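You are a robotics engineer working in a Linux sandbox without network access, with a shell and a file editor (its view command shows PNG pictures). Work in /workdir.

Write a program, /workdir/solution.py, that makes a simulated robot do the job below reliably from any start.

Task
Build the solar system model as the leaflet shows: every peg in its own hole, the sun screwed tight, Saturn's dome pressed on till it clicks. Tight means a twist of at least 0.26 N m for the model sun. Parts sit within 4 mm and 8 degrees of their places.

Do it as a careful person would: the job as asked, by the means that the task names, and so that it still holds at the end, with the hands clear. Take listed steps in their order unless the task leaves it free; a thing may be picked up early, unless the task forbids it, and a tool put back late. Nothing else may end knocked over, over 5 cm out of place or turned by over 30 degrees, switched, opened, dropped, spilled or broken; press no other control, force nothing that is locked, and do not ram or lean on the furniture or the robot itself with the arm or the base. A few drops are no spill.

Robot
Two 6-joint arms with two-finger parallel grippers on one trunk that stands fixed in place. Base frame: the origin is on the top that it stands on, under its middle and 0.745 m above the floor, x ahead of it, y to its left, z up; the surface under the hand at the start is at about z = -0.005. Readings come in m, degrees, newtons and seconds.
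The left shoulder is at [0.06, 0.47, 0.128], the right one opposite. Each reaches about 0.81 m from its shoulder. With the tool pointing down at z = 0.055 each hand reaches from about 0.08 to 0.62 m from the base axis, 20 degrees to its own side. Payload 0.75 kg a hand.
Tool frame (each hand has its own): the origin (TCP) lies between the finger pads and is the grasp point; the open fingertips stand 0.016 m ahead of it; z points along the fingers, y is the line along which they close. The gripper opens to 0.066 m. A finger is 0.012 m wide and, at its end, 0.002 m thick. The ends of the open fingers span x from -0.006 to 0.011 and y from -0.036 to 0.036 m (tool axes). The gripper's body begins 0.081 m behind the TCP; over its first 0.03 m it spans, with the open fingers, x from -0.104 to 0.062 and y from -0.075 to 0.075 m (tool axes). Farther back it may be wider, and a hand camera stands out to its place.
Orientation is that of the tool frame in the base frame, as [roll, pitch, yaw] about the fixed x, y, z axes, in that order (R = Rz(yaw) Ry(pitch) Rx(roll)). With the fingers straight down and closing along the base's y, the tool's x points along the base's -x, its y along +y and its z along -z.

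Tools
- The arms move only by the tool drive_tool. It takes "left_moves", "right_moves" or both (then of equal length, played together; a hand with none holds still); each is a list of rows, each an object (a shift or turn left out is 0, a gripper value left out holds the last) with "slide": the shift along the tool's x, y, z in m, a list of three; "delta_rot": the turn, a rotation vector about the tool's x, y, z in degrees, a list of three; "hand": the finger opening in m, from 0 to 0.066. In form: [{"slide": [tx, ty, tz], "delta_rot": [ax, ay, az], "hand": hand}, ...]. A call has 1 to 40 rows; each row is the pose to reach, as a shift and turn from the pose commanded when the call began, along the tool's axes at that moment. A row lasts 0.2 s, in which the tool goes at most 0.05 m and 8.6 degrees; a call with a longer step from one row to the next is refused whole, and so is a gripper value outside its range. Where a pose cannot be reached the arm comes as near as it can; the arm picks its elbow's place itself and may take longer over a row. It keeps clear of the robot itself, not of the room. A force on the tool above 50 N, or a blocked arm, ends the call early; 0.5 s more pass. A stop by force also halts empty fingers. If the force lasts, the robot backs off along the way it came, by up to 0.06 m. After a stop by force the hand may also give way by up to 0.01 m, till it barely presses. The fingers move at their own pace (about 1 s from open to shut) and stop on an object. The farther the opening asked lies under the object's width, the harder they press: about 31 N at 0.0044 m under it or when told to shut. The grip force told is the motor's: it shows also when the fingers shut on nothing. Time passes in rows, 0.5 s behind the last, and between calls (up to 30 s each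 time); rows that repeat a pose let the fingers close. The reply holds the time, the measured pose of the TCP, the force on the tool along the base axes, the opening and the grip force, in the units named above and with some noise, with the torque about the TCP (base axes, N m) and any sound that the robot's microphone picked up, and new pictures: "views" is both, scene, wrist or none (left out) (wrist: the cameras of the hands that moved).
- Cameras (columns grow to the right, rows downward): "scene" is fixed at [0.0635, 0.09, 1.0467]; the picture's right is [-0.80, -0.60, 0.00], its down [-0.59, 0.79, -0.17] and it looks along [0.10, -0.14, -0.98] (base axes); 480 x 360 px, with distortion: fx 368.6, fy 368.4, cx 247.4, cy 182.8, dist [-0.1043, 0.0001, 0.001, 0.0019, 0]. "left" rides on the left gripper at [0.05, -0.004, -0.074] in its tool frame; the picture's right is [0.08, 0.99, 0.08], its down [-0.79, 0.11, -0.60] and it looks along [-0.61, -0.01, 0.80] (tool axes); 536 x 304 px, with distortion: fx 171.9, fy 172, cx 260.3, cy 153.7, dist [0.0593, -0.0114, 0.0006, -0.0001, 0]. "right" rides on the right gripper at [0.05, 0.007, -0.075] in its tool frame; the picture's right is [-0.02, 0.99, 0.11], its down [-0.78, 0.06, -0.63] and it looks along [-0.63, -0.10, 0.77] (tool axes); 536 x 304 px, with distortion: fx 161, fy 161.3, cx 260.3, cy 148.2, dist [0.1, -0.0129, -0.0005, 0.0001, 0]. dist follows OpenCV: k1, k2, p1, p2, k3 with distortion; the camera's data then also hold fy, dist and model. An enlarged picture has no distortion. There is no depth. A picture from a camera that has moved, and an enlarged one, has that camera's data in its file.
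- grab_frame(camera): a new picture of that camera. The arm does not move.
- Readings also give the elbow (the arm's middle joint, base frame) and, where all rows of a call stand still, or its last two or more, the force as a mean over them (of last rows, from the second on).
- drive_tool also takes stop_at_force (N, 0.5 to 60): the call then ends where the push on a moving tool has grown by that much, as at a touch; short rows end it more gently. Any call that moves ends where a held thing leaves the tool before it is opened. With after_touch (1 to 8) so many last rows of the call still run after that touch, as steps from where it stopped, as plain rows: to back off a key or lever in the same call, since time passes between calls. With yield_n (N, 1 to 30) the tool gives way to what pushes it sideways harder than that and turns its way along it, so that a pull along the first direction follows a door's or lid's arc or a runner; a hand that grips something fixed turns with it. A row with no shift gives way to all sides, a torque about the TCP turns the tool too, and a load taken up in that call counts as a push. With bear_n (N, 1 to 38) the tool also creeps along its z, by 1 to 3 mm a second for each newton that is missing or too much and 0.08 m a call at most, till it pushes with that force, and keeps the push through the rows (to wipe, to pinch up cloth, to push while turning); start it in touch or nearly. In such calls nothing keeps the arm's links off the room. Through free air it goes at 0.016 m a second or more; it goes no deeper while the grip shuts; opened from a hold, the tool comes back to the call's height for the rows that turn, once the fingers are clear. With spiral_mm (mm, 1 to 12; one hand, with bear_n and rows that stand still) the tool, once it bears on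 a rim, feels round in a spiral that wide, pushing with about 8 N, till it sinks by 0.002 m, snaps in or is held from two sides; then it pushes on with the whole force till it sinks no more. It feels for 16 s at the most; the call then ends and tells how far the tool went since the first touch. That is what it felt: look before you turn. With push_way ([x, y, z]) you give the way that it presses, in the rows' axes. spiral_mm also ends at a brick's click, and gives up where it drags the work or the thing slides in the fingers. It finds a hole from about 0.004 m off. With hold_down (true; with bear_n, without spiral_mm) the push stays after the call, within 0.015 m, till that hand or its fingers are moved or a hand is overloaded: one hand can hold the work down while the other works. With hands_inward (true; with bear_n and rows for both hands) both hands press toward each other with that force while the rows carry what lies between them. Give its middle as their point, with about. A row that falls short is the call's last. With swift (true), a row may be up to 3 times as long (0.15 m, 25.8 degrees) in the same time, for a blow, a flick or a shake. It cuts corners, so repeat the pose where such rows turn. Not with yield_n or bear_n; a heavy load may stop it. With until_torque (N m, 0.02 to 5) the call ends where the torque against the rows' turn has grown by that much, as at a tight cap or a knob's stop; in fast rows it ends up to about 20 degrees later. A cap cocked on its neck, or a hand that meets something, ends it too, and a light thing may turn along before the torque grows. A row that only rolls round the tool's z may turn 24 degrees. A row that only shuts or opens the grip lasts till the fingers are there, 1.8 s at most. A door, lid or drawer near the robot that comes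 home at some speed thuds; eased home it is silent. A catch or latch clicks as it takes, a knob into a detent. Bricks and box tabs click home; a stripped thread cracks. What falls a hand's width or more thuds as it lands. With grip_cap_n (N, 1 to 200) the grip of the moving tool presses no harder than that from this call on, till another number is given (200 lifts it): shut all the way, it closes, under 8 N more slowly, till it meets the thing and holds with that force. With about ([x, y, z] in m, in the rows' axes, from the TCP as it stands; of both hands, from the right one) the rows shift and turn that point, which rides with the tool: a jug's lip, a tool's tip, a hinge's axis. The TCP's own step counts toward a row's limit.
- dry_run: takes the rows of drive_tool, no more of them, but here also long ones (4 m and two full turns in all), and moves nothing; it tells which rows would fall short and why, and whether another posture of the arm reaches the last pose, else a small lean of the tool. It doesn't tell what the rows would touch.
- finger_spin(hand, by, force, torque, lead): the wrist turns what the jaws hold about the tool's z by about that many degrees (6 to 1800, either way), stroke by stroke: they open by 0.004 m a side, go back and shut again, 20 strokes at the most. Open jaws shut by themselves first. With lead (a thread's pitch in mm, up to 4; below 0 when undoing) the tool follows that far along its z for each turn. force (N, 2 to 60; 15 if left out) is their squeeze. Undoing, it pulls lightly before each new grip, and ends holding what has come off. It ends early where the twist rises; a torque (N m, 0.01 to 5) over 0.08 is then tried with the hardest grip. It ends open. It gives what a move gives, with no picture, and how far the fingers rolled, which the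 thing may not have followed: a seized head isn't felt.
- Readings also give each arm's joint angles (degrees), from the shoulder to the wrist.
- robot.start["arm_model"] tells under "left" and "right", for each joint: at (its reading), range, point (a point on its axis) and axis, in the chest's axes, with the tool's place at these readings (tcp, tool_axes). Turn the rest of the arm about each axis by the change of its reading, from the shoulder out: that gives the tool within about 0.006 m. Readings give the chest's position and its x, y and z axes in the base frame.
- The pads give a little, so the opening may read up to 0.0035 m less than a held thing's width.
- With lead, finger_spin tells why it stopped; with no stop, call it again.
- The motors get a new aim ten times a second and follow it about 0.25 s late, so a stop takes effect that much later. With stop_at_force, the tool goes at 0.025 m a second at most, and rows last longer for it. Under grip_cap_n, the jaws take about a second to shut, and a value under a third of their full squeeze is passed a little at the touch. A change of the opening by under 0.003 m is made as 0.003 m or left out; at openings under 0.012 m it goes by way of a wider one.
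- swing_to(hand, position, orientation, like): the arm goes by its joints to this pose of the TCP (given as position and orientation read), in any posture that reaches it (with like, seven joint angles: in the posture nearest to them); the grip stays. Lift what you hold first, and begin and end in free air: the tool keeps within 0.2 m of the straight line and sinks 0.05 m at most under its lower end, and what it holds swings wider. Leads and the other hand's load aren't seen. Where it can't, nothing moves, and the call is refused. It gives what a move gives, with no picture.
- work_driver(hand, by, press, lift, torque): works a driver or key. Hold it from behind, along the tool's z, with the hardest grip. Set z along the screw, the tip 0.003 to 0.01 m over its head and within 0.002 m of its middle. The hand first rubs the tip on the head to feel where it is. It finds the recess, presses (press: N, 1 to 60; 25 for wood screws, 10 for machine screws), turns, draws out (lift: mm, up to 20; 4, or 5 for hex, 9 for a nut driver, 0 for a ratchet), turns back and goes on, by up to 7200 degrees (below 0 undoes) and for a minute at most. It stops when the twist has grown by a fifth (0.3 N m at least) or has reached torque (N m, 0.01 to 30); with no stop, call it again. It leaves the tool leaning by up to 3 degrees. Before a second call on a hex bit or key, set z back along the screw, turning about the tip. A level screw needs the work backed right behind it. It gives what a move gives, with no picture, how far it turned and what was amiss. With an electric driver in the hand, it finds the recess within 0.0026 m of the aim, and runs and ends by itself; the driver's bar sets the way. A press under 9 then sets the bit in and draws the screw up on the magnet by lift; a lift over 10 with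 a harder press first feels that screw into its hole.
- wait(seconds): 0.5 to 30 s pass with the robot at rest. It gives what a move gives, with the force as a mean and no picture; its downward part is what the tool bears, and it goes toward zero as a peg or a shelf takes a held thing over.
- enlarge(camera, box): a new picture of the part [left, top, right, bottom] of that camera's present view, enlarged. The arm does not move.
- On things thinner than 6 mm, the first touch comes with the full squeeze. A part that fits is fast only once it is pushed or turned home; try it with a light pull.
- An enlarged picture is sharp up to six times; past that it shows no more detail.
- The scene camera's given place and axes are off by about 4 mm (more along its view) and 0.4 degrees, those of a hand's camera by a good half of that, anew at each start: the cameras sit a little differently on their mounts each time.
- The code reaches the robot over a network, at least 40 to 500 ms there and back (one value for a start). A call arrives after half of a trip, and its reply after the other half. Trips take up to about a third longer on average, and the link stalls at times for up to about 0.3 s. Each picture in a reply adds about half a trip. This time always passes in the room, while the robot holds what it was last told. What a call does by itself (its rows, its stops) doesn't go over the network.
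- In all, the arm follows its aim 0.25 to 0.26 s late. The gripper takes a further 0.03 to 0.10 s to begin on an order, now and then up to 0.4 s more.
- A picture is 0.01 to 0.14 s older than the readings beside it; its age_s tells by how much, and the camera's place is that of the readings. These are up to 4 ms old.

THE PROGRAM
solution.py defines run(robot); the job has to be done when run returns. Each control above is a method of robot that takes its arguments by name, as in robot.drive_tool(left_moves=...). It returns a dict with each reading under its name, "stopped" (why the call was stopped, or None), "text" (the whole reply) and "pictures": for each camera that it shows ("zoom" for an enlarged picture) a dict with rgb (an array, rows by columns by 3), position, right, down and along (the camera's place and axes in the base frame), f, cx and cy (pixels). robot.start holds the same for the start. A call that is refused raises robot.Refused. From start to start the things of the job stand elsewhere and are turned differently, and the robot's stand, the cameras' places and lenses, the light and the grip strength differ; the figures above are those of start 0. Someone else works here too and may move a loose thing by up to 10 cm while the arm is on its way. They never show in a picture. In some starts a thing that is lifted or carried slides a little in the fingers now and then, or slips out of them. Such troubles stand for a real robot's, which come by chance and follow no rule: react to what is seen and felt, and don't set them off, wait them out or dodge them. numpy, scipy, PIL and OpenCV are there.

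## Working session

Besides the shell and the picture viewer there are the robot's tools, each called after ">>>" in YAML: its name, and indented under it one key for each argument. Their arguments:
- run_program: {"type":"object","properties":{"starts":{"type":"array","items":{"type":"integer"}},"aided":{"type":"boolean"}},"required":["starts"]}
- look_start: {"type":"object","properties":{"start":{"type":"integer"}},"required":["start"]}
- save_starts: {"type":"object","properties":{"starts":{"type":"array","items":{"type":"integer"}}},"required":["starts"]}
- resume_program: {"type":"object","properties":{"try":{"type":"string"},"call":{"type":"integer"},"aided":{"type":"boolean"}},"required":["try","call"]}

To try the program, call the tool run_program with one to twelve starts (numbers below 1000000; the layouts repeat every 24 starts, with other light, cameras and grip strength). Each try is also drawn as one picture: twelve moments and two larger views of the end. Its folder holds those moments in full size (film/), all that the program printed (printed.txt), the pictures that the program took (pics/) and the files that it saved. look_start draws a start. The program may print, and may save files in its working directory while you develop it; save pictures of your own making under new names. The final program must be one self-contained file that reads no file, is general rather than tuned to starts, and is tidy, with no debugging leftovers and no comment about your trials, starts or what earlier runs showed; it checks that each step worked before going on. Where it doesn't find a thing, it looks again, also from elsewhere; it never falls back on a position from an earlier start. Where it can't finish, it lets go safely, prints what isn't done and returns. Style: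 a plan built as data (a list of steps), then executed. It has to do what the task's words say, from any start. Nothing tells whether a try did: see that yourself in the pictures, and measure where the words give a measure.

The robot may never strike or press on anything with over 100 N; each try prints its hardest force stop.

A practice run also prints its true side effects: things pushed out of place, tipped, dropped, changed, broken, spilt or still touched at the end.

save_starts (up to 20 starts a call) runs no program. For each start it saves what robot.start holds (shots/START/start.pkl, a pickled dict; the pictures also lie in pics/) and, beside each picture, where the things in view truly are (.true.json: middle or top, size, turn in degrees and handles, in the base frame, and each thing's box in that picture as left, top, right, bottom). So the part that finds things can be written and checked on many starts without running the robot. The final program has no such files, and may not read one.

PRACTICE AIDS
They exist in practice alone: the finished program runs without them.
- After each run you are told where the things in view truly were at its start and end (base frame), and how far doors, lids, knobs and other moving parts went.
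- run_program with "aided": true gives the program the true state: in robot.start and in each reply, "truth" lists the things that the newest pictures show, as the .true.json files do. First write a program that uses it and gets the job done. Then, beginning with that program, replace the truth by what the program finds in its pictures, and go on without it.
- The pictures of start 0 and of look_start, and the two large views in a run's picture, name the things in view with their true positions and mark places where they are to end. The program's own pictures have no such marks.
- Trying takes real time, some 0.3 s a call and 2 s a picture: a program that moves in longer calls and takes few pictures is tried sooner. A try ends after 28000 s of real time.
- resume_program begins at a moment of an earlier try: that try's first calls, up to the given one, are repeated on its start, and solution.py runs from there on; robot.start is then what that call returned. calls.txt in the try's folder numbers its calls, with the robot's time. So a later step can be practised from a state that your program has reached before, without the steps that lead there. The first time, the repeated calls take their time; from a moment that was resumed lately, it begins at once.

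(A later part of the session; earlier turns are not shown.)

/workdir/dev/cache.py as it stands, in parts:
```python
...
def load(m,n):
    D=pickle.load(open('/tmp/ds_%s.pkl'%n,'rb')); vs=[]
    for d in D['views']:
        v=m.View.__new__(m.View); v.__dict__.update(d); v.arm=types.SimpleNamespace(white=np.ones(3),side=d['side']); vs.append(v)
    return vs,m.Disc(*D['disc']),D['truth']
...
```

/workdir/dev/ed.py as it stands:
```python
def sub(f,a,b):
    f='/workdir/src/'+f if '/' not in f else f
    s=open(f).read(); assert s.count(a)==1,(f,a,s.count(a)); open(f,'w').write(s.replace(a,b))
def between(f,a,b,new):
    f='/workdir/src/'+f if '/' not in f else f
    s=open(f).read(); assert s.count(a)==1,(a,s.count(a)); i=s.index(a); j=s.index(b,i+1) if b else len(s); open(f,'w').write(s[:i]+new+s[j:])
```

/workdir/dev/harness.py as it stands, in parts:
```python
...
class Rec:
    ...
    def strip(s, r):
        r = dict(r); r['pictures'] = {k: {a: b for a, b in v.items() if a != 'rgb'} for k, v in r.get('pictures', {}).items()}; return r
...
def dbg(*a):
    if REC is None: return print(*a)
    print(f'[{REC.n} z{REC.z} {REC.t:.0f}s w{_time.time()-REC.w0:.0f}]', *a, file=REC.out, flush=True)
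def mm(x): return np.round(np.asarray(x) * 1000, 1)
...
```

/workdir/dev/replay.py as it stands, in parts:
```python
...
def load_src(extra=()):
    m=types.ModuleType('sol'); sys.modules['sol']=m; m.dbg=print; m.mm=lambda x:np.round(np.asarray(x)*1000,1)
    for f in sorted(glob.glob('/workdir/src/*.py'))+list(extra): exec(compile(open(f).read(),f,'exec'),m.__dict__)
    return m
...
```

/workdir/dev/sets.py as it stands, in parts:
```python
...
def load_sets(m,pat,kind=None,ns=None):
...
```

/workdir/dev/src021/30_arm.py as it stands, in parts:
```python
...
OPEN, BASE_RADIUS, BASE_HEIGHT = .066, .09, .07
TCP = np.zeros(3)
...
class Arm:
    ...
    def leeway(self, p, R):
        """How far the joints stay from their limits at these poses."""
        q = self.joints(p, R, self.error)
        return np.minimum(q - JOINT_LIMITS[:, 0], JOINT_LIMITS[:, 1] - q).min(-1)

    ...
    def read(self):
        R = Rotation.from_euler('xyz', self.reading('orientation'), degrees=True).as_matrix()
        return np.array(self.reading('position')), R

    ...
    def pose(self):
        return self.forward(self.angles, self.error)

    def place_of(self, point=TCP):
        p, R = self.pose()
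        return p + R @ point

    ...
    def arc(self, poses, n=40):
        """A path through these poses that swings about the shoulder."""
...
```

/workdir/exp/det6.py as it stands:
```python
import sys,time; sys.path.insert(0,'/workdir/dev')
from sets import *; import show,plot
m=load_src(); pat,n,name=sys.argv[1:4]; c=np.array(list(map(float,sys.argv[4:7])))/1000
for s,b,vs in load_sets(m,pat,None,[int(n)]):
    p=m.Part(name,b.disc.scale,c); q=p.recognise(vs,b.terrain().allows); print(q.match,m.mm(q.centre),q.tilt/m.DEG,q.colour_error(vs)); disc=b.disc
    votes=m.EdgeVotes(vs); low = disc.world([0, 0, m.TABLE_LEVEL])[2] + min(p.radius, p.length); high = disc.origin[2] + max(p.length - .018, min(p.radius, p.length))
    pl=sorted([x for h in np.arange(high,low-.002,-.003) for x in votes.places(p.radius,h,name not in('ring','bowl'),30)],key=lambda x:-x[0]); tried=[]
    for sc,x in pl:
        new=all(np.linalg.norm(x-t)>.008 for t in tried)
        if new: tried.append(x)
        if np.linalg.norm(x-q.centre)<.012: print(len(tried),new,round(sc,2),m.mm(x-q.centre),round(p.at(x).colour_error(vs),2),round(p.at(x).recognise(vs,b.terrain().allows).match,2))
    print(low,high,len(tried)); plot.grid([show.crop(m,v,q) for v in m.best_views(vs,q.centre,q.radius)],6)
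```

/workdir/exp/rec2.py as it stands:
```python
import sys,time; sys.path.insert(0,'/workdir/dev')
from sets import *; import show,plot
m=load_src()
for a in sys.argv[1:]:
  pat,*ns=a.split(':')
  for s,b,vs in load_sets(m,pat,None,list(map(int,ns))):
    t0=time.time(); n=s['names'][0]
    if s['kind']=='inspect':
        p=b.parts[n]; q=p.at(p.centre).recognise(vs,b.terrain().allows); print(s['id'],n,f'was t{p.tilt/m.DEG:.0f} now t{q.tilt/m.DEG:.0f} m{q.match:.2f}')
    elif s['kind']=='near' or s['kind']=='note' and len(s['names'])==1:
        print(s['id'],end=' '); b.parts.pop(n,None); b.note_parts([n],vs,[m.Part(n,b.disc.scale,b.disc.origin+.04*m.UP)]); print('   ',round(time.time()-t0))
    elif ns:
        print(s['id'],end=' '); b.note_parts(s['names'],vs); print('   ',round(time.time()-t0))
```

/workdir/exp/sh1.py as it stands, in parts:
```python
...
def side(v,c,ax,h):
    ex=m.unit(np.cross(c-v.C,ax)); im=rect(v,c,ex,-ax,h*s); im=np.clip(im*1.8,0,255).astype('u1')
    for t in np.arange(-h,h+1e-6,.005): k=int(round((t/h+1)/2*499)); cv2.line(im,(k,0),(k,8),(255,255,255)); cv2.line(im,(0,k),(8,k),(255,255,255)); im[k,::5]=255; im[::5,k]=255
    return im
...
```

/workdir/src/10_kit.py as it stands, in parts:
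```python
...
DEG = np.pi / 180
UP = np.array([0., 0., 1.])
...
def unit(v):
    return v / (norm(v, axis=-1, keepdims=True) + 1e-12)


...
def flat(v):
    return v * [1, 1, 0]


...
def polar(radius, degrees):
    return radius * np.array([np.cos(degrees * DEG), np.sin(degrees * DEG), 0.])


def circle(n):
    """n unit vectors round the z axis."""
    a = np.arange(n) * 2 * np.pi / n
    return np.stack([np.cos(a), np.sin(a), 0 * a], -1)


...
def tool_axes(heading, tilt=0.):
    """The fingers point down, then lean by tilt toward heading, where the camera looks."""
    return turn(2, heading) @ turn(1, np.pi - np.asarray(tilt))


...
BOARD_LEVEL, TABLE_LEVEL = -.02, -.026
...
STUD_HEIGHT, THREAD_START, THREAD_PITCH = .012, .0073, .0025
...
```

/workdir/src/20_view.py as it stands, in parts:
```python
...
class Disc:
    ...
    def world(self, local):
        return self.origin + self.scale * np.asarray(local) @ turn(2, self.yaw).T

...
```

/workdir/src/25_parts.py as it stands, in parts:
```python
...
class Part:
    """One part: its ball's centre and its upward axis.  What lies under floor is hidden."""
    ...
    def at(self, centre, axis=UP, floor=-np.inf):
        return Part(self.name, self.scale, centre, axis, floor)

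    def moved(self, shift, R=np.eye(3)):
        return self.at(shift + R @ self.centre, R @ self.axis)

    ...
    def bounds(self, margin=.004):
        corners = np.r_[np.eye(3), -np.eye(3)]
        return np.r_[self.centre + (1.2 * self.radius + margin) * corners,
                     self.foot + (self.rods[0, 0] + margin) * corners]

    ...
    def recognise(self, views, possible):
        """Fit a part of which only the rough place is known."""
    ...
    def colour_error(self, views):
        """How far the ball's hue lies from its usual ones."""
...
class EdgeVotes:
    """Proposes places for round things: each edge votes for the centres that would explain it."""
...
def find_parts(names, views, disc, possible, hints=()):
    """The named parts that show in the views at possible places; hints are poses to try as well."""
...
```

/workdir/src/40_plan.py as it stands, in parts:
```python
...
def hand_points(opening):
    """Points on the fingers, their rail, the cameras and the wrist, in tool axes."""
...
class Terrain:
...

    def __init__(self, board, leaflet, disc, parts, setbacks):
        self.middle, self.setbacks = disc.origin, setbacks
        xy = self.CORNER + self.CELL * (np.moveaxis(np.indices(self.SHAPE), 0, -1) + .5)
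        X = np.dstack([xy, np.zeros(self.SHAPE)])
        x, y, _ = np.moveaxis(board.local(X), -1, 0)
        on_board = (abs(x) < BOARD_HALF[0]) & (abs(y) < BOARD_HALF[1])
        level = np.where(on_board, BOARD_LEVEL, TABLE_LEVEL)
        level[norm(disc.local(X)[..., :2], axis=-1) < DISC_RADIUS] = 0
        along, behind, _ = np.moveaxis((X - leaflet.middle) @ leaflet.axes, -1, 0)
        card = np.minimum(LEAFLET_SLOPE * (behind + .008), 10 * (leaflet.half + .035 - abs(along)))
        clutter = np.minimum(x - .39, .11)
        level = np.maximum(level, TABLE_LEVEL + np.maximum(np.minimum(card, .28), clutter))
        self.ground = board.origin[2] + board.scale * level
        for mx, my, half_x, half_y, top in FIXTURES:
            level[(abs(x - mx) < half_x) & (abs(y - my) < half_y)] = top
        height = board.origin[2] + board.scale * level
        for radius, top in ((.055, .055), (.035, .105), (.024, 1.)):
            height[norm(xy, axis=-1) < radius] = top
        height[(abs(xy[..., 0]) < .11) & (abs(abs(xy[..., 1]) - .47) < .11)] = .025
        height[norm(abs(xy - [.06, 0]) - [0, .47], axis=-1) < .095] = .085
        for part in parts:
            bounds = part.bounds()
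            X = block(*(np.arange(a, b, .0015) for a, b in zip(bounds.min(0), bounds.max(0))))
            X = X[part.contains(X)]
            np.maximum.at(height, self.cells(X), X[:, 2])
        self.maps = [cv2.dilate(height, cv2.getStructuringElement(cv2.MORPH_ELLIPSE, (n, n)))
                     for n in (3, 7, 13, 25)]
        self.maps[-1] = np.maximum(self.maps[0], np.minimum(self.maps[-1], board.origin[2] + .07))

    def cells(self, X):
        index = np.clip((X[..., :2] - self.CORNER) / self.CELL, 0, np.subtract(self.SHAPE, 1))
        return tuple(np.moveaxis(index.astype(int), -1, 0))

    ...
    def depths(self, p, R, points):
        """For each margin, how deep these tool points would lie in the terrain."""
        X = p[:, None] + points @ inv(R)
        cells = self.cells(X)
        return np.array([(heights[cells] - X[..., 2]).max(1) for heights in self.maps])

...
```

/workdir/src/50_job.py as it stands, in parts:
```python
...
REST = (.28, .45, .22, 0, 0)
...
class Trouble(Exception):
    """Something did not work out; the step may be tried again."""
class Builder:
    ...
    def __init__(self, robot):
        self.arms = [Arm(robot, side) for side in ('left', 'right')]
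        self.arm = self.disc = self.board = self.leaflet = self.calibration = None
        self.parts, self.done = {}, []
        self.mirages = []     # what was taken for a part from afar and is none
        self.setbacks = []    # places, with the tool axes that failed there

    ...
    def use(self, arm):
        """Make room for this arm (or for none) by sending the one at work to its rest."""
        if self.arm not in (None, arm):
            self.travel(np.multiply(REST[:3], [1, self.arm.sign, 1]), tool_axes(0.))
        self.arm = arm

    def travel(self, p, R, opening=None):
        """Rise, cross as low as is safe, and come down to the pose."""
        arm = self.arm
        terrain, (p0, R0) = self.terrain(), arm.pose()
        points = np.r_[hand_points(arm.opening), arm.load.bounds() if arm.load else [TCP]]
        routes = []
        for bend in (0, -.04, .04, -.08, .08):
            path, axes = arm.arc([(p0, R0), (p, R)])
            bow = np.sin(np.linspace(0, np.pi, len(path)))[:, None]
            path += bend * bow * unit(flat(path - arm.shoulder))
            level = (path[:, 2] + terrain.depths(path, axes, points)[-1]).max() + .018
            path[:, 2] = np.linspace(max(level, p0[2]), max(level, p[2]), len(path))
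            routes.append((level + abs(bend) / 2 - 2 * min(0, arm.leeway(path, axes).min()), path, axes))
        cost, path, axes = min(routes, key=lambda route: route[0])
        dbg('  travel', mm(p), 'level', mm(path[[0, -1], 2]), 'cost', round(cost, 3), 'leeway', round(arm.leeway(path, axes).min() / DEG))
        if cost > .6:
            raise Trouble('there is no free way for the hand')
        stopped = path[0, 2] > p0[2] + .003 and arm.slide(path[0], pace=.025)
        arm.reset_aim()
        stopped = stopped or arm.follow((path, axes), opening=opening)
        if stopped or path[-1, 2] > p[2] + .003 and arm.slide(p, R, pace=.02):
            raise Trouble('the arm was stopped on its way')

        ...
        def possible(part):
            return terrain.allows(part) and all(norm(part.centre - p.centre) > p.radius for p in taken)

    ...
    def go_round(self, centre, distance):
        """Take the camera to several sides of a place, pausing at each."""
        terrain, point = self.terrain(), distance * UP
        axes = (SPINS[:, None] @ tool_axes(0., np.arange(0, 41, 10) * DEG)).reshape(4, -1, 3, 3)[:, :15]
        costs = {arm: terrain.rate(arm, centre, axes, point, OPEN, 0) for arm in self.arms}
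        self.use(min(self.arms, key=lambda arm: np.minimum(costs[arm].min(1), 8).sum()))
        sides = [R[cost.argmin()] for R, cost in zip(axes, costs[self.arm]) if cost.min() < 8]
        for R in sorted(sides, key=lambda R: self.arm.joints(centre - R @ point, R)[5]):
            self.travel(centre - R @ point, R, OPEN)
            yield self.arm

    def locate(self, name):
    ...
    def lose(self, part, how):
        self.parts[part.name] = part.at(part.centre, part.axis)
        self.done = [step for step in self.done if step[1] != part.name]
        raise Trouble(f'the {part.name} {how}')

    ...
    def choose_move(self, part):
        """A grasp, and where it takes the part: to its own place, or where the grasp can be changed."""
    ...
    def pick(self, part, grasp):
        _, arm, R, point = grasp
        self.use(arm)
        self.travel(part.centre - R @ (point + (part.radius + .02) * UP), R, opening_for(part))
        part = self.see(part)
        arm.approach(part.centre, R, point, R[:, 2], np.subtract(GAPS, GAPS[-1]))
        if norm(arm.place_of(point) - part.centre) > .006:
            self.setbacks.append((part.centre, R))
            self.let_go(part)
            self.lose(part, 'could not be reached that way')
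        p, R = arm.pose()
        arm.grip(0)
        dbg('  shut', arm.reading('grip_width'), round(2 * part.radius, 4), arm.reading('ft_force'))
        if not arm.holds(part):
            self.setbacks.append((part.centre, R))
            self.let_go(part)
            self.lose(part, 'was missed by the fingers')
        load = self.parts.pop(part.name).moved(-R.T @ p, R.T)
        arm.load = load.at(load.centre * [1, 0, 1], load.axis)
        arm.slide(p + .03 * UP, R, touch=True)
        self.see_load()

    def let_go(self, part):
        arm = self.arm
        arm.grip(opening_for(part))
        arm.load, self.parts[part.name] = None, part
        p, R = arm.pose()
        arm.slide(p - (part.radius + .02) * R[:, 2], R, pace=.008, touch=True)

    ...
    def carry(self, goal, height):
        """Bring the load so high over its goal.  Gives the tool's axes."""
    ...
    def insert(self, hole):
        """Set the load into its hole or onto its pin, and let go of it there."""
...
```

View /workdir/runs/022_start98/film.png

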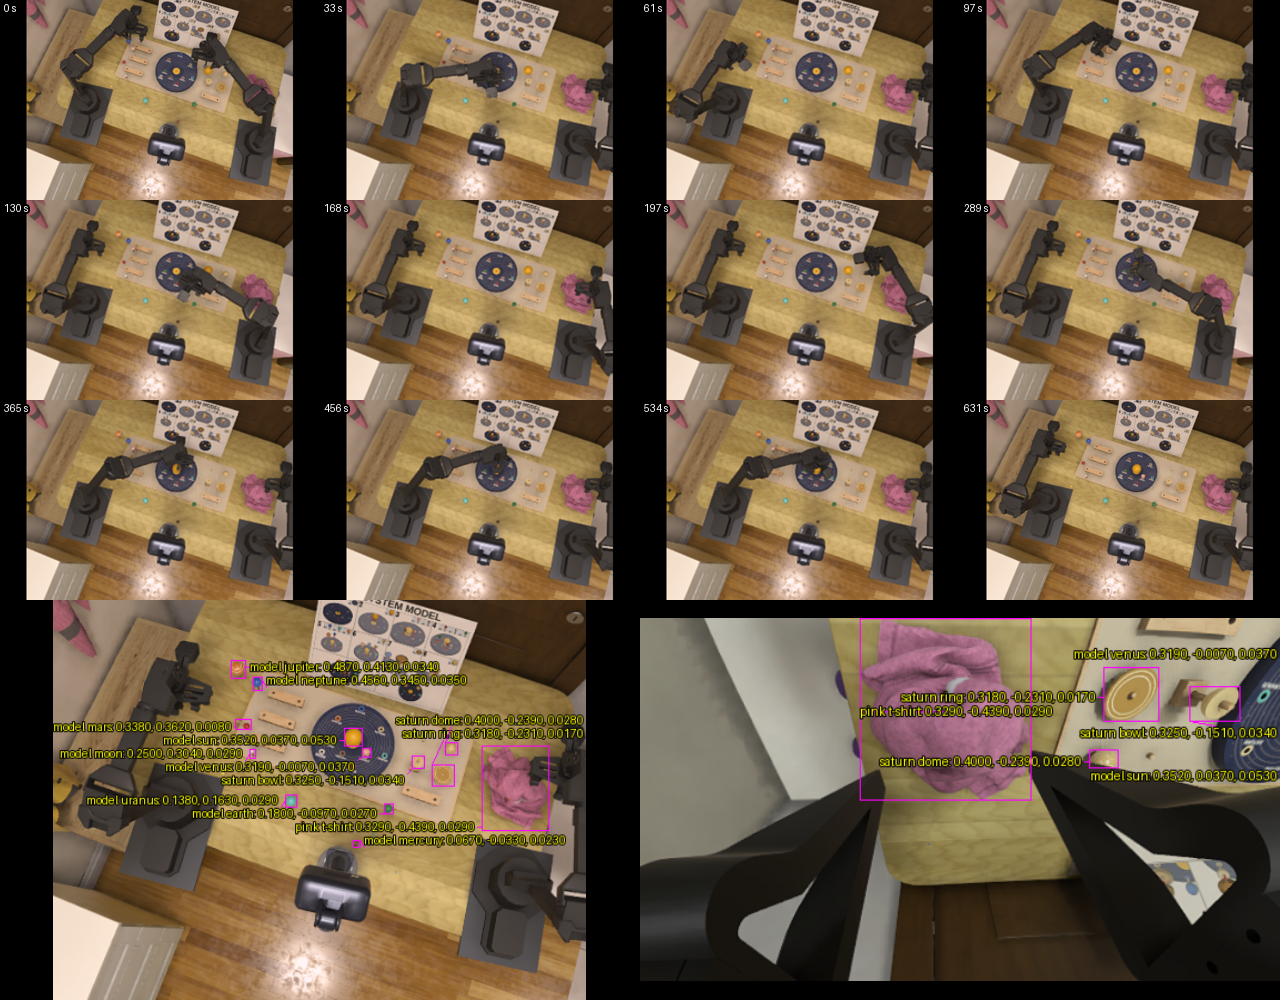

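```bash
cd /workdir && export OMP_NUM_THREADS=1; cat > /tmp/e8.py <<'E'
from ed import *
f='src/50_job.py'
between(f,"    def travel(self","        stopped = path[0, 2]",'''    def route(self, p, R):
        """The lowest safe path from over the hand to over that pose, or None.

        It may bow to either side, and may keep the hand from turning close to its ends.
        """
        arm = self.arm
        terrain, ends = self.terrain(), [arm.pose(), (p, R)]
        inner = [(place + .4 * flat(self.disc.origin - place), axes) for place, axes in ends]
        points = np.r_[hand_points(arm.opening), arm.load.bounds() if arm.load else [TCP]]
        best, found = .6, None
        for bend, via in itertools.product((0, -.04, .04, -.08, .08), ([], inner[:1], inner[1:], inner)):
            path, axes = arm.arc([ends[0], *via, ends[1]])
            bow = np.sin(np.linspace(0, np.pi, len(path)))[:, None]
            path += bend * bow * unit(flat(path - arm.shoulder))
            level = (path[:, 2] + terrain.depths(path, axes, points)[-1]).max() + .018
            path[:, 2] = np.linspace(max(level, path[0, 2]), max(level, p[2]), len(path))
            cost = level + abs(bend) / 2 + .02 * len(via) - 2 * min(0, arm.leeway(path, axes).min())
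            if cost < best:
                best, found = cost, (path, axes)
        dbg('  travel', mm(p), found and (mm(found[0][[0, -1], 2]), len(found[0]), round(arm.leeway(*found).min() / DEG)), 'cost', round(best, 3))
        return found

    def travel(self, p, R, opening=None):
        """Rise, cross, and come down to the pose."""
        arm, route = self.arm, self.route(p, R)
        if route is None:
            raise Trouble('there is no free way for the hand')
        path, axes = route
''')
sub(f,"path[0, 2] > p0[2] + .003","path[0, 2] > arm.place_of()[2] + .003")
sub(f,"""            self.travel(centre - R @ point, R, OPEN)
            yield self.arm
""","""            if self.route(centre - R @ point, R):
                self.travel(centre - R @ point, R, OPEN)
                yield self.arm
""")
sub(f,"""            self.setbacks.append((part.centre, R))
            self.let_go(part)
            self.lose(part, 'could""","""            self.let_go(part)
            self.lose(part, 'could""")
sub(f,"""            self.setbacks.append((part.centre, R))
            self.let_go""","""            self.let_go""")
sub(f,"""        _, arm, R, point = grasp
""","""        _, arm, R, point = grasp
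        self.setbacks.append((part.centre, R))
""")
sub(f,"# places, with the tool axes that failed there","# places and tool axes; a second try there is made with other axes")
import re
for f in ('src/50_job.py','src/40_plan.py'):
    s=open(f).read(); open(f,'w').write(s.replace('setbacks = []    #','tried = []       #').replace('setbacks','tried'))
E
PYTHONPATH=dev python3 /tmp/e8.py
cat > exp/mc.py <<'E'
# Monte Carlo of planning + routes with an ideal arm
import sys,time; sys.path.insert(0,'/workdir/dev')
from sets import *
m=load_src(); LOG=[]; m.dbg=lambda *a:LOG.append(a)
rng=np.random.default_rng(int(sys.argv[1])); mode=sys.argv[2]; T=float(sys.argv[3]); t00=time.time()
S=list(load_sets(m,'022','move')); N=0; bad=[]
def put(arm,p,R): arm.pose=lambda p=p,R=R:(p,R)
def go(b,p,R,o):
    r=b.route(p,R)
    if r is None: raise m.Trouble('no way')
    lw=b.arm.leeway(*r).min()/m.DEG
    if lw<0 or r[0][:,2].min()>.23: o.append(f'[lw{lw:.0f} z{r[0][:,2].min():.2f}]')
    put(b.arm,p,R)
def trial(b,part):
    o=[]; b.arm=None; b.tried=[]; name=part.name; b.parts[name]=part
    for a in b.arms: put(a,np.multiply(m.REST[:3],[1,a.sign,1]),m.tool_axes(0.)); a.load=None
    b.travel=lambda p,R,opening=None:go(b,p,R,o)
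    try:
        for k in range(4):
            g,stop,hole=b.choose_move(part); o.append(f'{g.arm.side[0]}>{hole}:{LOG[-1][6]}'); b.use(g.arm); R=g.axes
            b.travel(part.centre-R@(g.point+(part.radius+.02)*m.UP),R); p=part.centre-R@g.point
            g.arm.load=b.parts.pop(name).moved(-R.T@p,R.T); put(g.arm,p+.03*m.UP,R); b.carry(stop,.045); g.arm.load=None; part=b.parts[name]=stop
            if hole==name: b.use(None); return True,o
    except m.Trouble as e: o.append(str(e)+(f' {LOG[-1][6]}' if LOG[-1][0]=='MOVE' else ''))
    return False,o
if mode=='98':
    for s,b,_ in S:
        if s['id']=='022s98:421': print(trial(b,b.parts['mercury'])); break
while time.time()-t00<T:
    s,b,_=S[rng.integers(len(S))]; name=s['names'][0]; old=b.parts[name]; ter=b.terrain(name)
    if name in('ring','dome') and mode=='up': continue
    for _ in range(100):
        c=old.centre+m.polar(rng.uniform(.0,.1 if mode=='lie' else .05),rng.uniform(0,360))
        tilt=0 if mode=='up' or name in('ring','dome') else old.lying_tilt
        g=ter.ground[ter.cells(c)]; c[2]=g+(old.length if tilt==0 else old.radius)
        p=old.at(c,np.cos(tilt)*m.UP+m.polar(np.sin(tilt),rng.uniform(0,360)))
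        X=np.r_[np.linspace(p.centre,p.foot,6),p.centre+.8*p.radius*m.circle(8)]
        if ter.maps[0][ter.cells(X)].max()<g+.002 and g<b.disc.origin[2]+.001 and c[0]>0: break
    ok,o=trial(b,p); N+=1; b.parts[name]=old
    if not ok or any('[' in x for x in o) or len(o)>2: print('ok' if ok else 'FAIL',s['id'],name,m.mm(p.centre).round(),p.axis.round(2),*o,flush=True)
    if not ok: bad.append((s['id'],name,p.centre,p.axis))
print(N,len(bad)); pickle.dump(bad,open(f'/tmp/bad_{mode}{sys.argv[1]}.pkl','wb'))
E
python3 exp/mc.py 0 98 0; python3 exp/det6.py 022_start91 189 moon 141 304 35 | tail; (python3 exp/mc.py 1 up 480 > /tmp/a.txt 2>&1 &); python3 exp/mc.py 2 lie 480; sleep 15; cat /tmp/a.txt
```

```text
(True, ['l>mercury:5.9'])
0 0
0.9161147902869757 [141.4 304.3  34.4] 0.14520393942226165 0.035214608500025266
65 True 0.15 [-0.7 -0.8  1.1] 0.04 0.92
74 False 0.09 [-0.7 -0.8 -1.9] 0.02 0.92
80 False 0.07 [-2.4 -0.8  7.1] 0.05 0.52
111 False 0.0 [  2.6   0.9 -10.9] 0.11 0.35
141 False -0.08 [-0.7 -0.8  4.1] 0.05 0.92
-0.0012160532025943171 0.041536256726596894 194
FAIL 022s96:674 bowl [ 325. -139.   36.] [ 0.32 -0.91  0.26] the hands cannot get at the bowl 55.9
68 1
ok 022s99:379 venus [303. 212.  49.] [0. 0. 1.] l>venus:7.8 [lw-0 z0.16]
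ok 022s99:379 venus [334. 259.  43.] [0. 0. 1.] l>venus:7.8 [lw-0 z0.16]
ok 022s99:379 venus [340. 284.  43.] [0. 0. 1.] l>venus:7.8 [lw-0 z0.16]
ok 022s99:379 venus [300. 263.  43.] [0. 0. 1.] l>venus:7.8 [lw-0 z0.16]
306 0
```

```bash
cd /workdir && export OMP_NUM_THREADS=1; cat > /tmp/e9.py <<'E'
from ed import *
f='src/25_parts.py'
between(f,"def find_parts(",None,'''def find_parts(names, views, disc, possible, hints=()):
    """The named parts that show in the views at possible places.

    Hints are poses to try first, for a lost part; that one may also lie on top of something.
    """
    def guesses(part):
        yield from hints
        low = disc.world([0, 0, TABLE_LEVEL])[2] + part.least_height
        high = disc.origin[2] + max(part.length + (STUD_HEIGHT if hints else -.018), part.least_height)
        kinds = {'ring': [False], 'bowl': [False, True]}.get(part.name, [True])
        places = [place for height in np.arange(high, low - .002, -.003) for is_ball in kinds
                  for place in votes.places(part.radius, height, is_ball, 30)]
        tried = []
        for _, centre in sorted(places, key=lambda place: -place[0]):
            if all(norm(centre - other) > .008 for other in tried) and possible(part.at(centre, -UP)):
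                tried.append(centre)
                yield part.at(centre)

    votes, found, parts = EdgeVotes(views), [], {}
    queues = {name: guesses(Part(name, disc.scale, None)) for name in names}
    for count in (30, 30, 60):
        doubtful = [name for name in names if name not in parts or parts[name].match < .7]
        for guess in [guess for name in doubtful for guess in itertools.islice(queues[name], count)]:
            if guess.colour_error(views) < .28:
                part = guess.recognise(views, possible)
                if part.match > .4 and possible(part):
                    found.append((part.match - part.colour_error(views), part))
        parts = {}
        for rating, part in sorted(found, key=lambda pair: -pair[0]):
            free = all(norm(part.centre - p.centre) > max(part.radius, p.radius) for p in parts.values())
            if rating > .3 and free and part.name not in parts:
                parts[part.name] = part
    return parts
''')
E
PYTHONPATH=dev python3 /tmp/e9.py; (python3 exp/rec2.py 022_start91:189 021_start79:670 021_start91:266 > /tmp/a.txt 2>&1 &)
cat > exp/ins.py <<'E'
import re,glob,sys,numpy as np
np.set_printoptions(precision=1,suppress=True,linewidth=200); ok=[]
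for f in sorted(glob.glob('/workdir/runs/'+sys.argv[1]+'*/dbg.txt')):
    D=[]
    for l in open(f):
        n0=l.split()[0]; l=l.split('] ',1)[-1].strip(); n=[float(x) for x in re.findall(r'-?\d+\.?\d*',l)]
        if l.startswith('MOVE'): w=l.split(); name=w[1][:3]+' '+w[4][0]
        if l.startswith('down 18'): D=[]
        if l.startswith('down'): D.append(n)
        if l.startswith('in '):
            good=n[3]<-min(5,.55*n[4])
            if good: ok.append(D[3][1:4])
            else: print(f.split('/')[-2][9:],n0,name,*[f'{np.array(d[1:4])}' for d in D[2:6]],'F',np.array(D[3][4:7]),np.array(D[-1][4:7]),''.join(str(int(x)) for x in D[3][7:]))
ok=np.array(ok); print(len(ok),np.percentile(np.hypot(ok[:,0],ok[:,1]),[25,50,75,90,99]))
E
python3 exp/ins.py 02 | sed 's/  */ /g; s/\[ /[/g; s/ \]/]/g'; sleep 60; cut -c1-450 /tmp/a.txt
```

```text
78 [394 ven l [0.3 -1.5 4.2] [0.4 -1.3 4.] [0.5 -1. 3.6] [1.4 -1.4 5.9] F [1.7 -3.9 2.1] [2.1 -6.2 9.] 110000
78 [435 mer l [0.1 0.2 -0.] [0.6 -1.4 0.6] [0.7 -0.6 1.9] F [1.1 -0.9 1.1] [0.4 -0.5 7.] 100001
78 [509 moo l [0.3 0. 0.3] [0.5 -0.3 -0.7] [0.8 -0.7 1.2] F [1.4 -1.7 1.9] [1.3 -2. 7.7] 100001
78 [518 moo l [0.8 0.5 0.2] [1.4 -0.5 0.5] [1.2 -0.2 2.1] F [0.8 0.6 2.2] [1.7 -0.3 9.8] 100001
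78 [557 ear l [-1.1 1.5 -2.7] [0.7 -0.6 1.2] [1. -1. 2.1] F [0.3 -0.3 2.6] [0.8 -1.5 7.] 100001
79 [703 bow r [0.7 0.9 2.] [0.3 0.9 1.] [0.5 0.3 1.1] [0.6 0.4 4.6] F [-2.7 0.2 0.8] [-4.4 -3.5 7.] 101000
84 [286 sun r [-0.6 2.1 1.1] [1.6 0.2 0.1] [2.4 0.4 2.] [2.9 2.4 5.7] F [1. 1.6 2.6] [0.6 1.9 8.7] 100000
84 [296 sun r [-0.1 -0.7 0.4] [0.4 0.7 1.7] [0.6 0.9 1.6] [1.2 1.3 5.3] F [0.4 0.7 2.7] [-2.1 -1.5 6.5] 100000
84 [590 ear l [0.2 -0.2 0.1] [-0.1 0.4 -0.1] [0.8 -0.6 1.2] F [0.9 0. 2.5] [0.5 -1. 6.5] 100001
85 [219 sun r [1.3 0.7 1.7] [0.2 0.8 -0.8] [0.6 0.2 0.7] [0.3 0.6 4.4] F [-2.8 -0.1 2.1] [-1.4 -4.4 5.6] 101000
85 [383 ven l [-0.4 -0.3 2.7] [1.1 0.8 -0.7] [1.4 -0.2 2.6] [1.7 -2. 6.1] F [1.9 -5.9 2.1] [2.9 -5.8 7.9] 110001
85 [491 moo l [0.2 0.7 -0.3] [-0.4 0. 0.4] [-0.4 -0.5 0.9] F [-0.5 -0.6 1.1] [0.4 -1.7 5.1] 100001
85 [501 moo l [0.4 -0.9 0.9] [0.5 -1.6 3.4] [0.1 -1.4 2.4] [0.1 -1.4 6.4] F [-0.5 -0.8 2.1] [-1.3 0.3 6.1] 100001
85 [608 ura r [-0.5 0.1 -0.1] [0.3 0.7 0.5] [0.3 -0.2 1.4] [0.2 0.4 5.2] F [0.4 0.9 3.] [-1.5 -3.1 11.] 100000
85 [618 ura r [1. -0. 0.3] [-0.4 1.4 0.3] [-0.2 1.8 2.6] [0.1 2.8 6.7] F [-0.6 1.6 2.5] [-2.2 -1.9 10.9] 100000
88 [221 sun r [-0.1 0.2 -0.6] [-0.3 0.9 0.3] [-0.1 -1. -0.1] [0. -0.9 3.7] F [0.2 -2.6 2.3] [-2.9 -6. 5.5] 101000
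89 [767 dom r [0.1 -0.8 0.6] [-0.4 -0. -2.5] [0.5 2. 2.3] [1. 2.5 6.3] F [5.9 8. 4.5] [5.3 7.3 6.1] 110001
90 [512 ear l [-0.4 0.4 -0.6] [0.1 -0.1 0.5] [0.9 -0.6 1.3] F [1. -0.6 3.6] [-0.8 -0.3 8.1] 100000
91 [222 sun r [0.5 -0.3 -0.5] [0.5 -0.3 1.3] [-0.3 1.2 5.9] F [-0.5 -0.6 4.5] [-3.1 -2.9 13.4] 100000
92 [706 ear r [1.1 -0.5 1.8] [0.6 -2.3 -2.9] [0.4 0.2 1.6] [1.1 2.7 5.6] F [2.2 4.6 1.8] [3.5 7.3 6.5] 110001
92 [717 ear r [0.8 -0.3 3.2] [0.6 -1.8 -1.1] [0.9 0.8 1.8] [1.1 3.2 5.7] F [2.1 4.1 1.] [3. 8. 5.8] 110001
94 [219 sun r [1.6 0.6 1.] [1.2 -0.4 0.] [-0.7 0.9 2.7] F [1.1 0.9 2.9] [-0.2 -0.1 6.4] 100001
94 [228 sun r [-0.5 0.2 0.8] [-0.6 -0. -1.] [-0.2 1. 2.8] F [0.5 1.4 1.2] [-1.3 -0.1 6.9] 100001
94 [238 sun r [-0.4 -0.4 -0.3] [-0.2 -0.3 0.8] [-0.1 -0.2 2.3] F [-0.6 0.1 1.6] [0.3 1.8 7.8] 100001
94 [257 sun r [-0.8 -0.4 0.1] [-0.5 -0.3 -0.4] [0.3 0.9 2.2] [0.6 2.1 6.2] F [0.2 0.2 1.6] [-0.5 0.9 11.5] 100001
94 [272 sun r [0.2 0.4 -0.4] [-0.1 0.2 -0.2] [0.2 0.2 3.] F [0.2 2.2 2.9] [0.4 -1. 6.9] 100000
94 [588 mar r [0.5 0.3 -0.2] [0.5 -0.8 0.4] [1.5 -0.1 2.1] F [0.3 1. 2.3] [1.3 2. 9.1] 100001
94 [788 bow r [-0.8 0.4 2.] [-1.4 0.5 -1.8] [-1.6 0.4 2.2] F [2. 2. 1.4] [2.3 2.9 8.1] 110001
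94 [797 bow r [-0.9 0.8 1.8] [-1.5 -0.3 -2.7] [-1.1 -0.1 2.] F [2.4 2.1 1.7] [2.5 2.3 7.7] 110001
95 [464 mar l [0.8 -0.4 1.3] [0.9 0.4 0.5] [0.8 -0.4 1.5] F [1. -4.3 2.3] [0.3 -3.4 8.2] 110001
95 [506 moo l [0.6 0.8 -1.3] [1.1 0.2 0.2] [1.3 -0.3 1.4] [1.3 -1.1 5.3] F [0.2 -1.5 1.8] [0.6 2.3 11.2] 100001
95 [614 ura l [-0.5 -2.8 5.] [-1. -1.5 0.3] [-0.7 -2.2 3.3] [0.4 -4. 6.1] F [1.2 -6.9 1.7] [2. -6.3 6.9] 110001
100 [425 mer r [0.3 -0.2 -0.4] [0.2 -0.3 -0.3] [0.4 0.4 0.8] [0.3 0.4 4.6] F [-0.1 0.6 2.3] [-0.6 -1.1 11.1] 100001
100 [435 mer r [0.2 1.2 0.9] [0.3 2.4 2.4] [0.3 1.4 2.5] [0.6 2.1 6.3] F [-0.6 0.4 1.7] [0.1 1.8 11.5] 100001
100 [573 nep l [0.2 0. 0.7] [-0. -0. 3.7] [1.8 -1.3 5.8] [2. -1.6 5.9] F [4.1 -5.7 0.8] [4.8 -7.2 5.2] 110000
100 [582 nep l [2.5 -2.7 5.2] [1.6 -1.7 3.3] [0.7 -2.3 1.8] F [5. -5.7 0.3] [6.3 -8.4 3.9] 110000
100 [686 bow l [-0.6 0.5 -0.6] [0.8 -0.8 3.7] [1. -0.1 3.2] [1.9 -2.3 5.] F [1.5 -4.7 1.7] [4.7 -6.7 7.] 110001
100 [697 bow l [0.9 -0.2 2.] [1.6 -0.7 5.3] [0.4 -0.7 1.4] [1. -1.9 5.4] F [1.1 -3.8 1.9] [2.5 -6.2 6.] 110000
103 [604 ura r [-0.6 0.4 -0.3] [-1. 0.9 0.3] [-0.6 2. 1.5] [-0.9 4.8 4.9] F [0.5 0.8 3.3] [-1.9 0. 9.3] 100000
104 [473 mar l [-0.3 -0.3 -1.9] [-0.8 1.4 -2.9] [1.5 -1.3 1.8] [2.9 -3. 5.6] F [1.5 -6.1 4.6] [2.1 -7.3 8.2] 110001
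104 [549 ear r [0.1 0.6 1.6] [0.9 -0.1 -0.5] [1.9 1.3 2.2] F [0.7 2.6 1.6] [1.4 1.3 5.3] 100001
104 [559 ear r [-0.3 0. 1.2] [-0.2 0.5 0.7] [0.3 0.3 1.8] [0.5 0.5 5.5] F [0.8 0.5 2.1] [0. -1.9 7.3] 100001
86 [749 bow r [0.4 -0.1 -0.8] [-0.4 -0.1 -1.3] [0. 0.4 1.1] [0.5 0.8 4.4] F [-0.5 -0.3 2.1] [-0.9 -2.1 6.1] 100000
91 [469 mar l [0.9 -0.8 3.5] [0.8 -0.9 2.7] [1.3 -2. 5.9] [0.5 -1.5 4.4] F [0.1 -4.9 2.4] [1.1 -7.8 7.] 110001
91 [678 moo l [0.6 -0.2 0.4] [0.7 -1.1 3.6] [0.5 -1.2 4.] [0.6 -2. 6.2] F [0.2 -2.4 1.7] [-1. -1.1 5.3] 100001
94 [456 mar r [0.3 -0.5 0.7] [0.8 -0. 0.1] [0.1 -1.7 2.] [2.3 2.1 5.5] F [0.2 1.2 2.7] [0.4 -0.3 8.1] 100001
96 [615 ura r [-0.9 0.4 -0.1] [0. 0.5 -0.3] [0.2 0.2 1.] [0.1 0.4 4.6] F [0.8 0.9 2.5] [-0.4 -1.7 9.8] 100000
96 [624 ura r [0.3 -0.2 -0.1] [-1. -0.4 0.1] [-0.9 0.6 2.5] F [0.8 1. 3.2] [0.4 -1.6 7.3] 100000
98 [220 sun r [0.7 -2.5 -1.] [0.7 0.2 1.3] [1.1 0.4 0.9] [1.6 1.1 4.8] F [0.3 1.8 2.1] [-1.3 0.1 6.5] 100000
98 [403 ven l [0.1 0.3 1.1] [0.1 0.3 -0.3] [1. -0.8 3.2] [0.3 -0.9 5.2] F [0.1 0.9 0.8] [0.6 -2.7 9.5] 110001
99 [499 moo l [-0.8 0.6 -0.6] [-0.4 1.7 -1.] [0.4 -0.6 2.2] F [2.3 -3.4 0.5] [3.7 -6.8 5.4] 110001
99 [509 moo l [0.7 -1.3 2.9] [0.7 -1.5 2.6] [0.5 -2.3 4.] [1.3 -3.5 7.9] F [-0.4 0.9 1.9] [-0.6 1. 5.9] 100001
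268 [0.4 0.6 0.9 1.2 1.7]
022s91:189 found earth[154, -172, 43] t0 m0.93 neptune[468, 232, 39] t0 m0.90 moon[141, 304, 34] t0 m0.92 ring[269, -315, 11] t0 m0.92 sun[406, -244, 22] t54 m0.93 dome[350, -320, 15] t0 m0.88 jupiter[316, 128, 48] t0 m0.87 uranus[186, 143, 45] t0 m0.86 mercury[106, -158, 35] t0 m0.87 bowl[335, -222, 46] t0 m0.81 mars[290, 289, 36] t0 m0.86 venus[364, 229, 43] t0 m0.74
    41
021s79:670 found bowl[363, -217, 17] t74 m0.71
    9
021s91:266 found sun[281, -46, 58] t0 m0.92
    2
```

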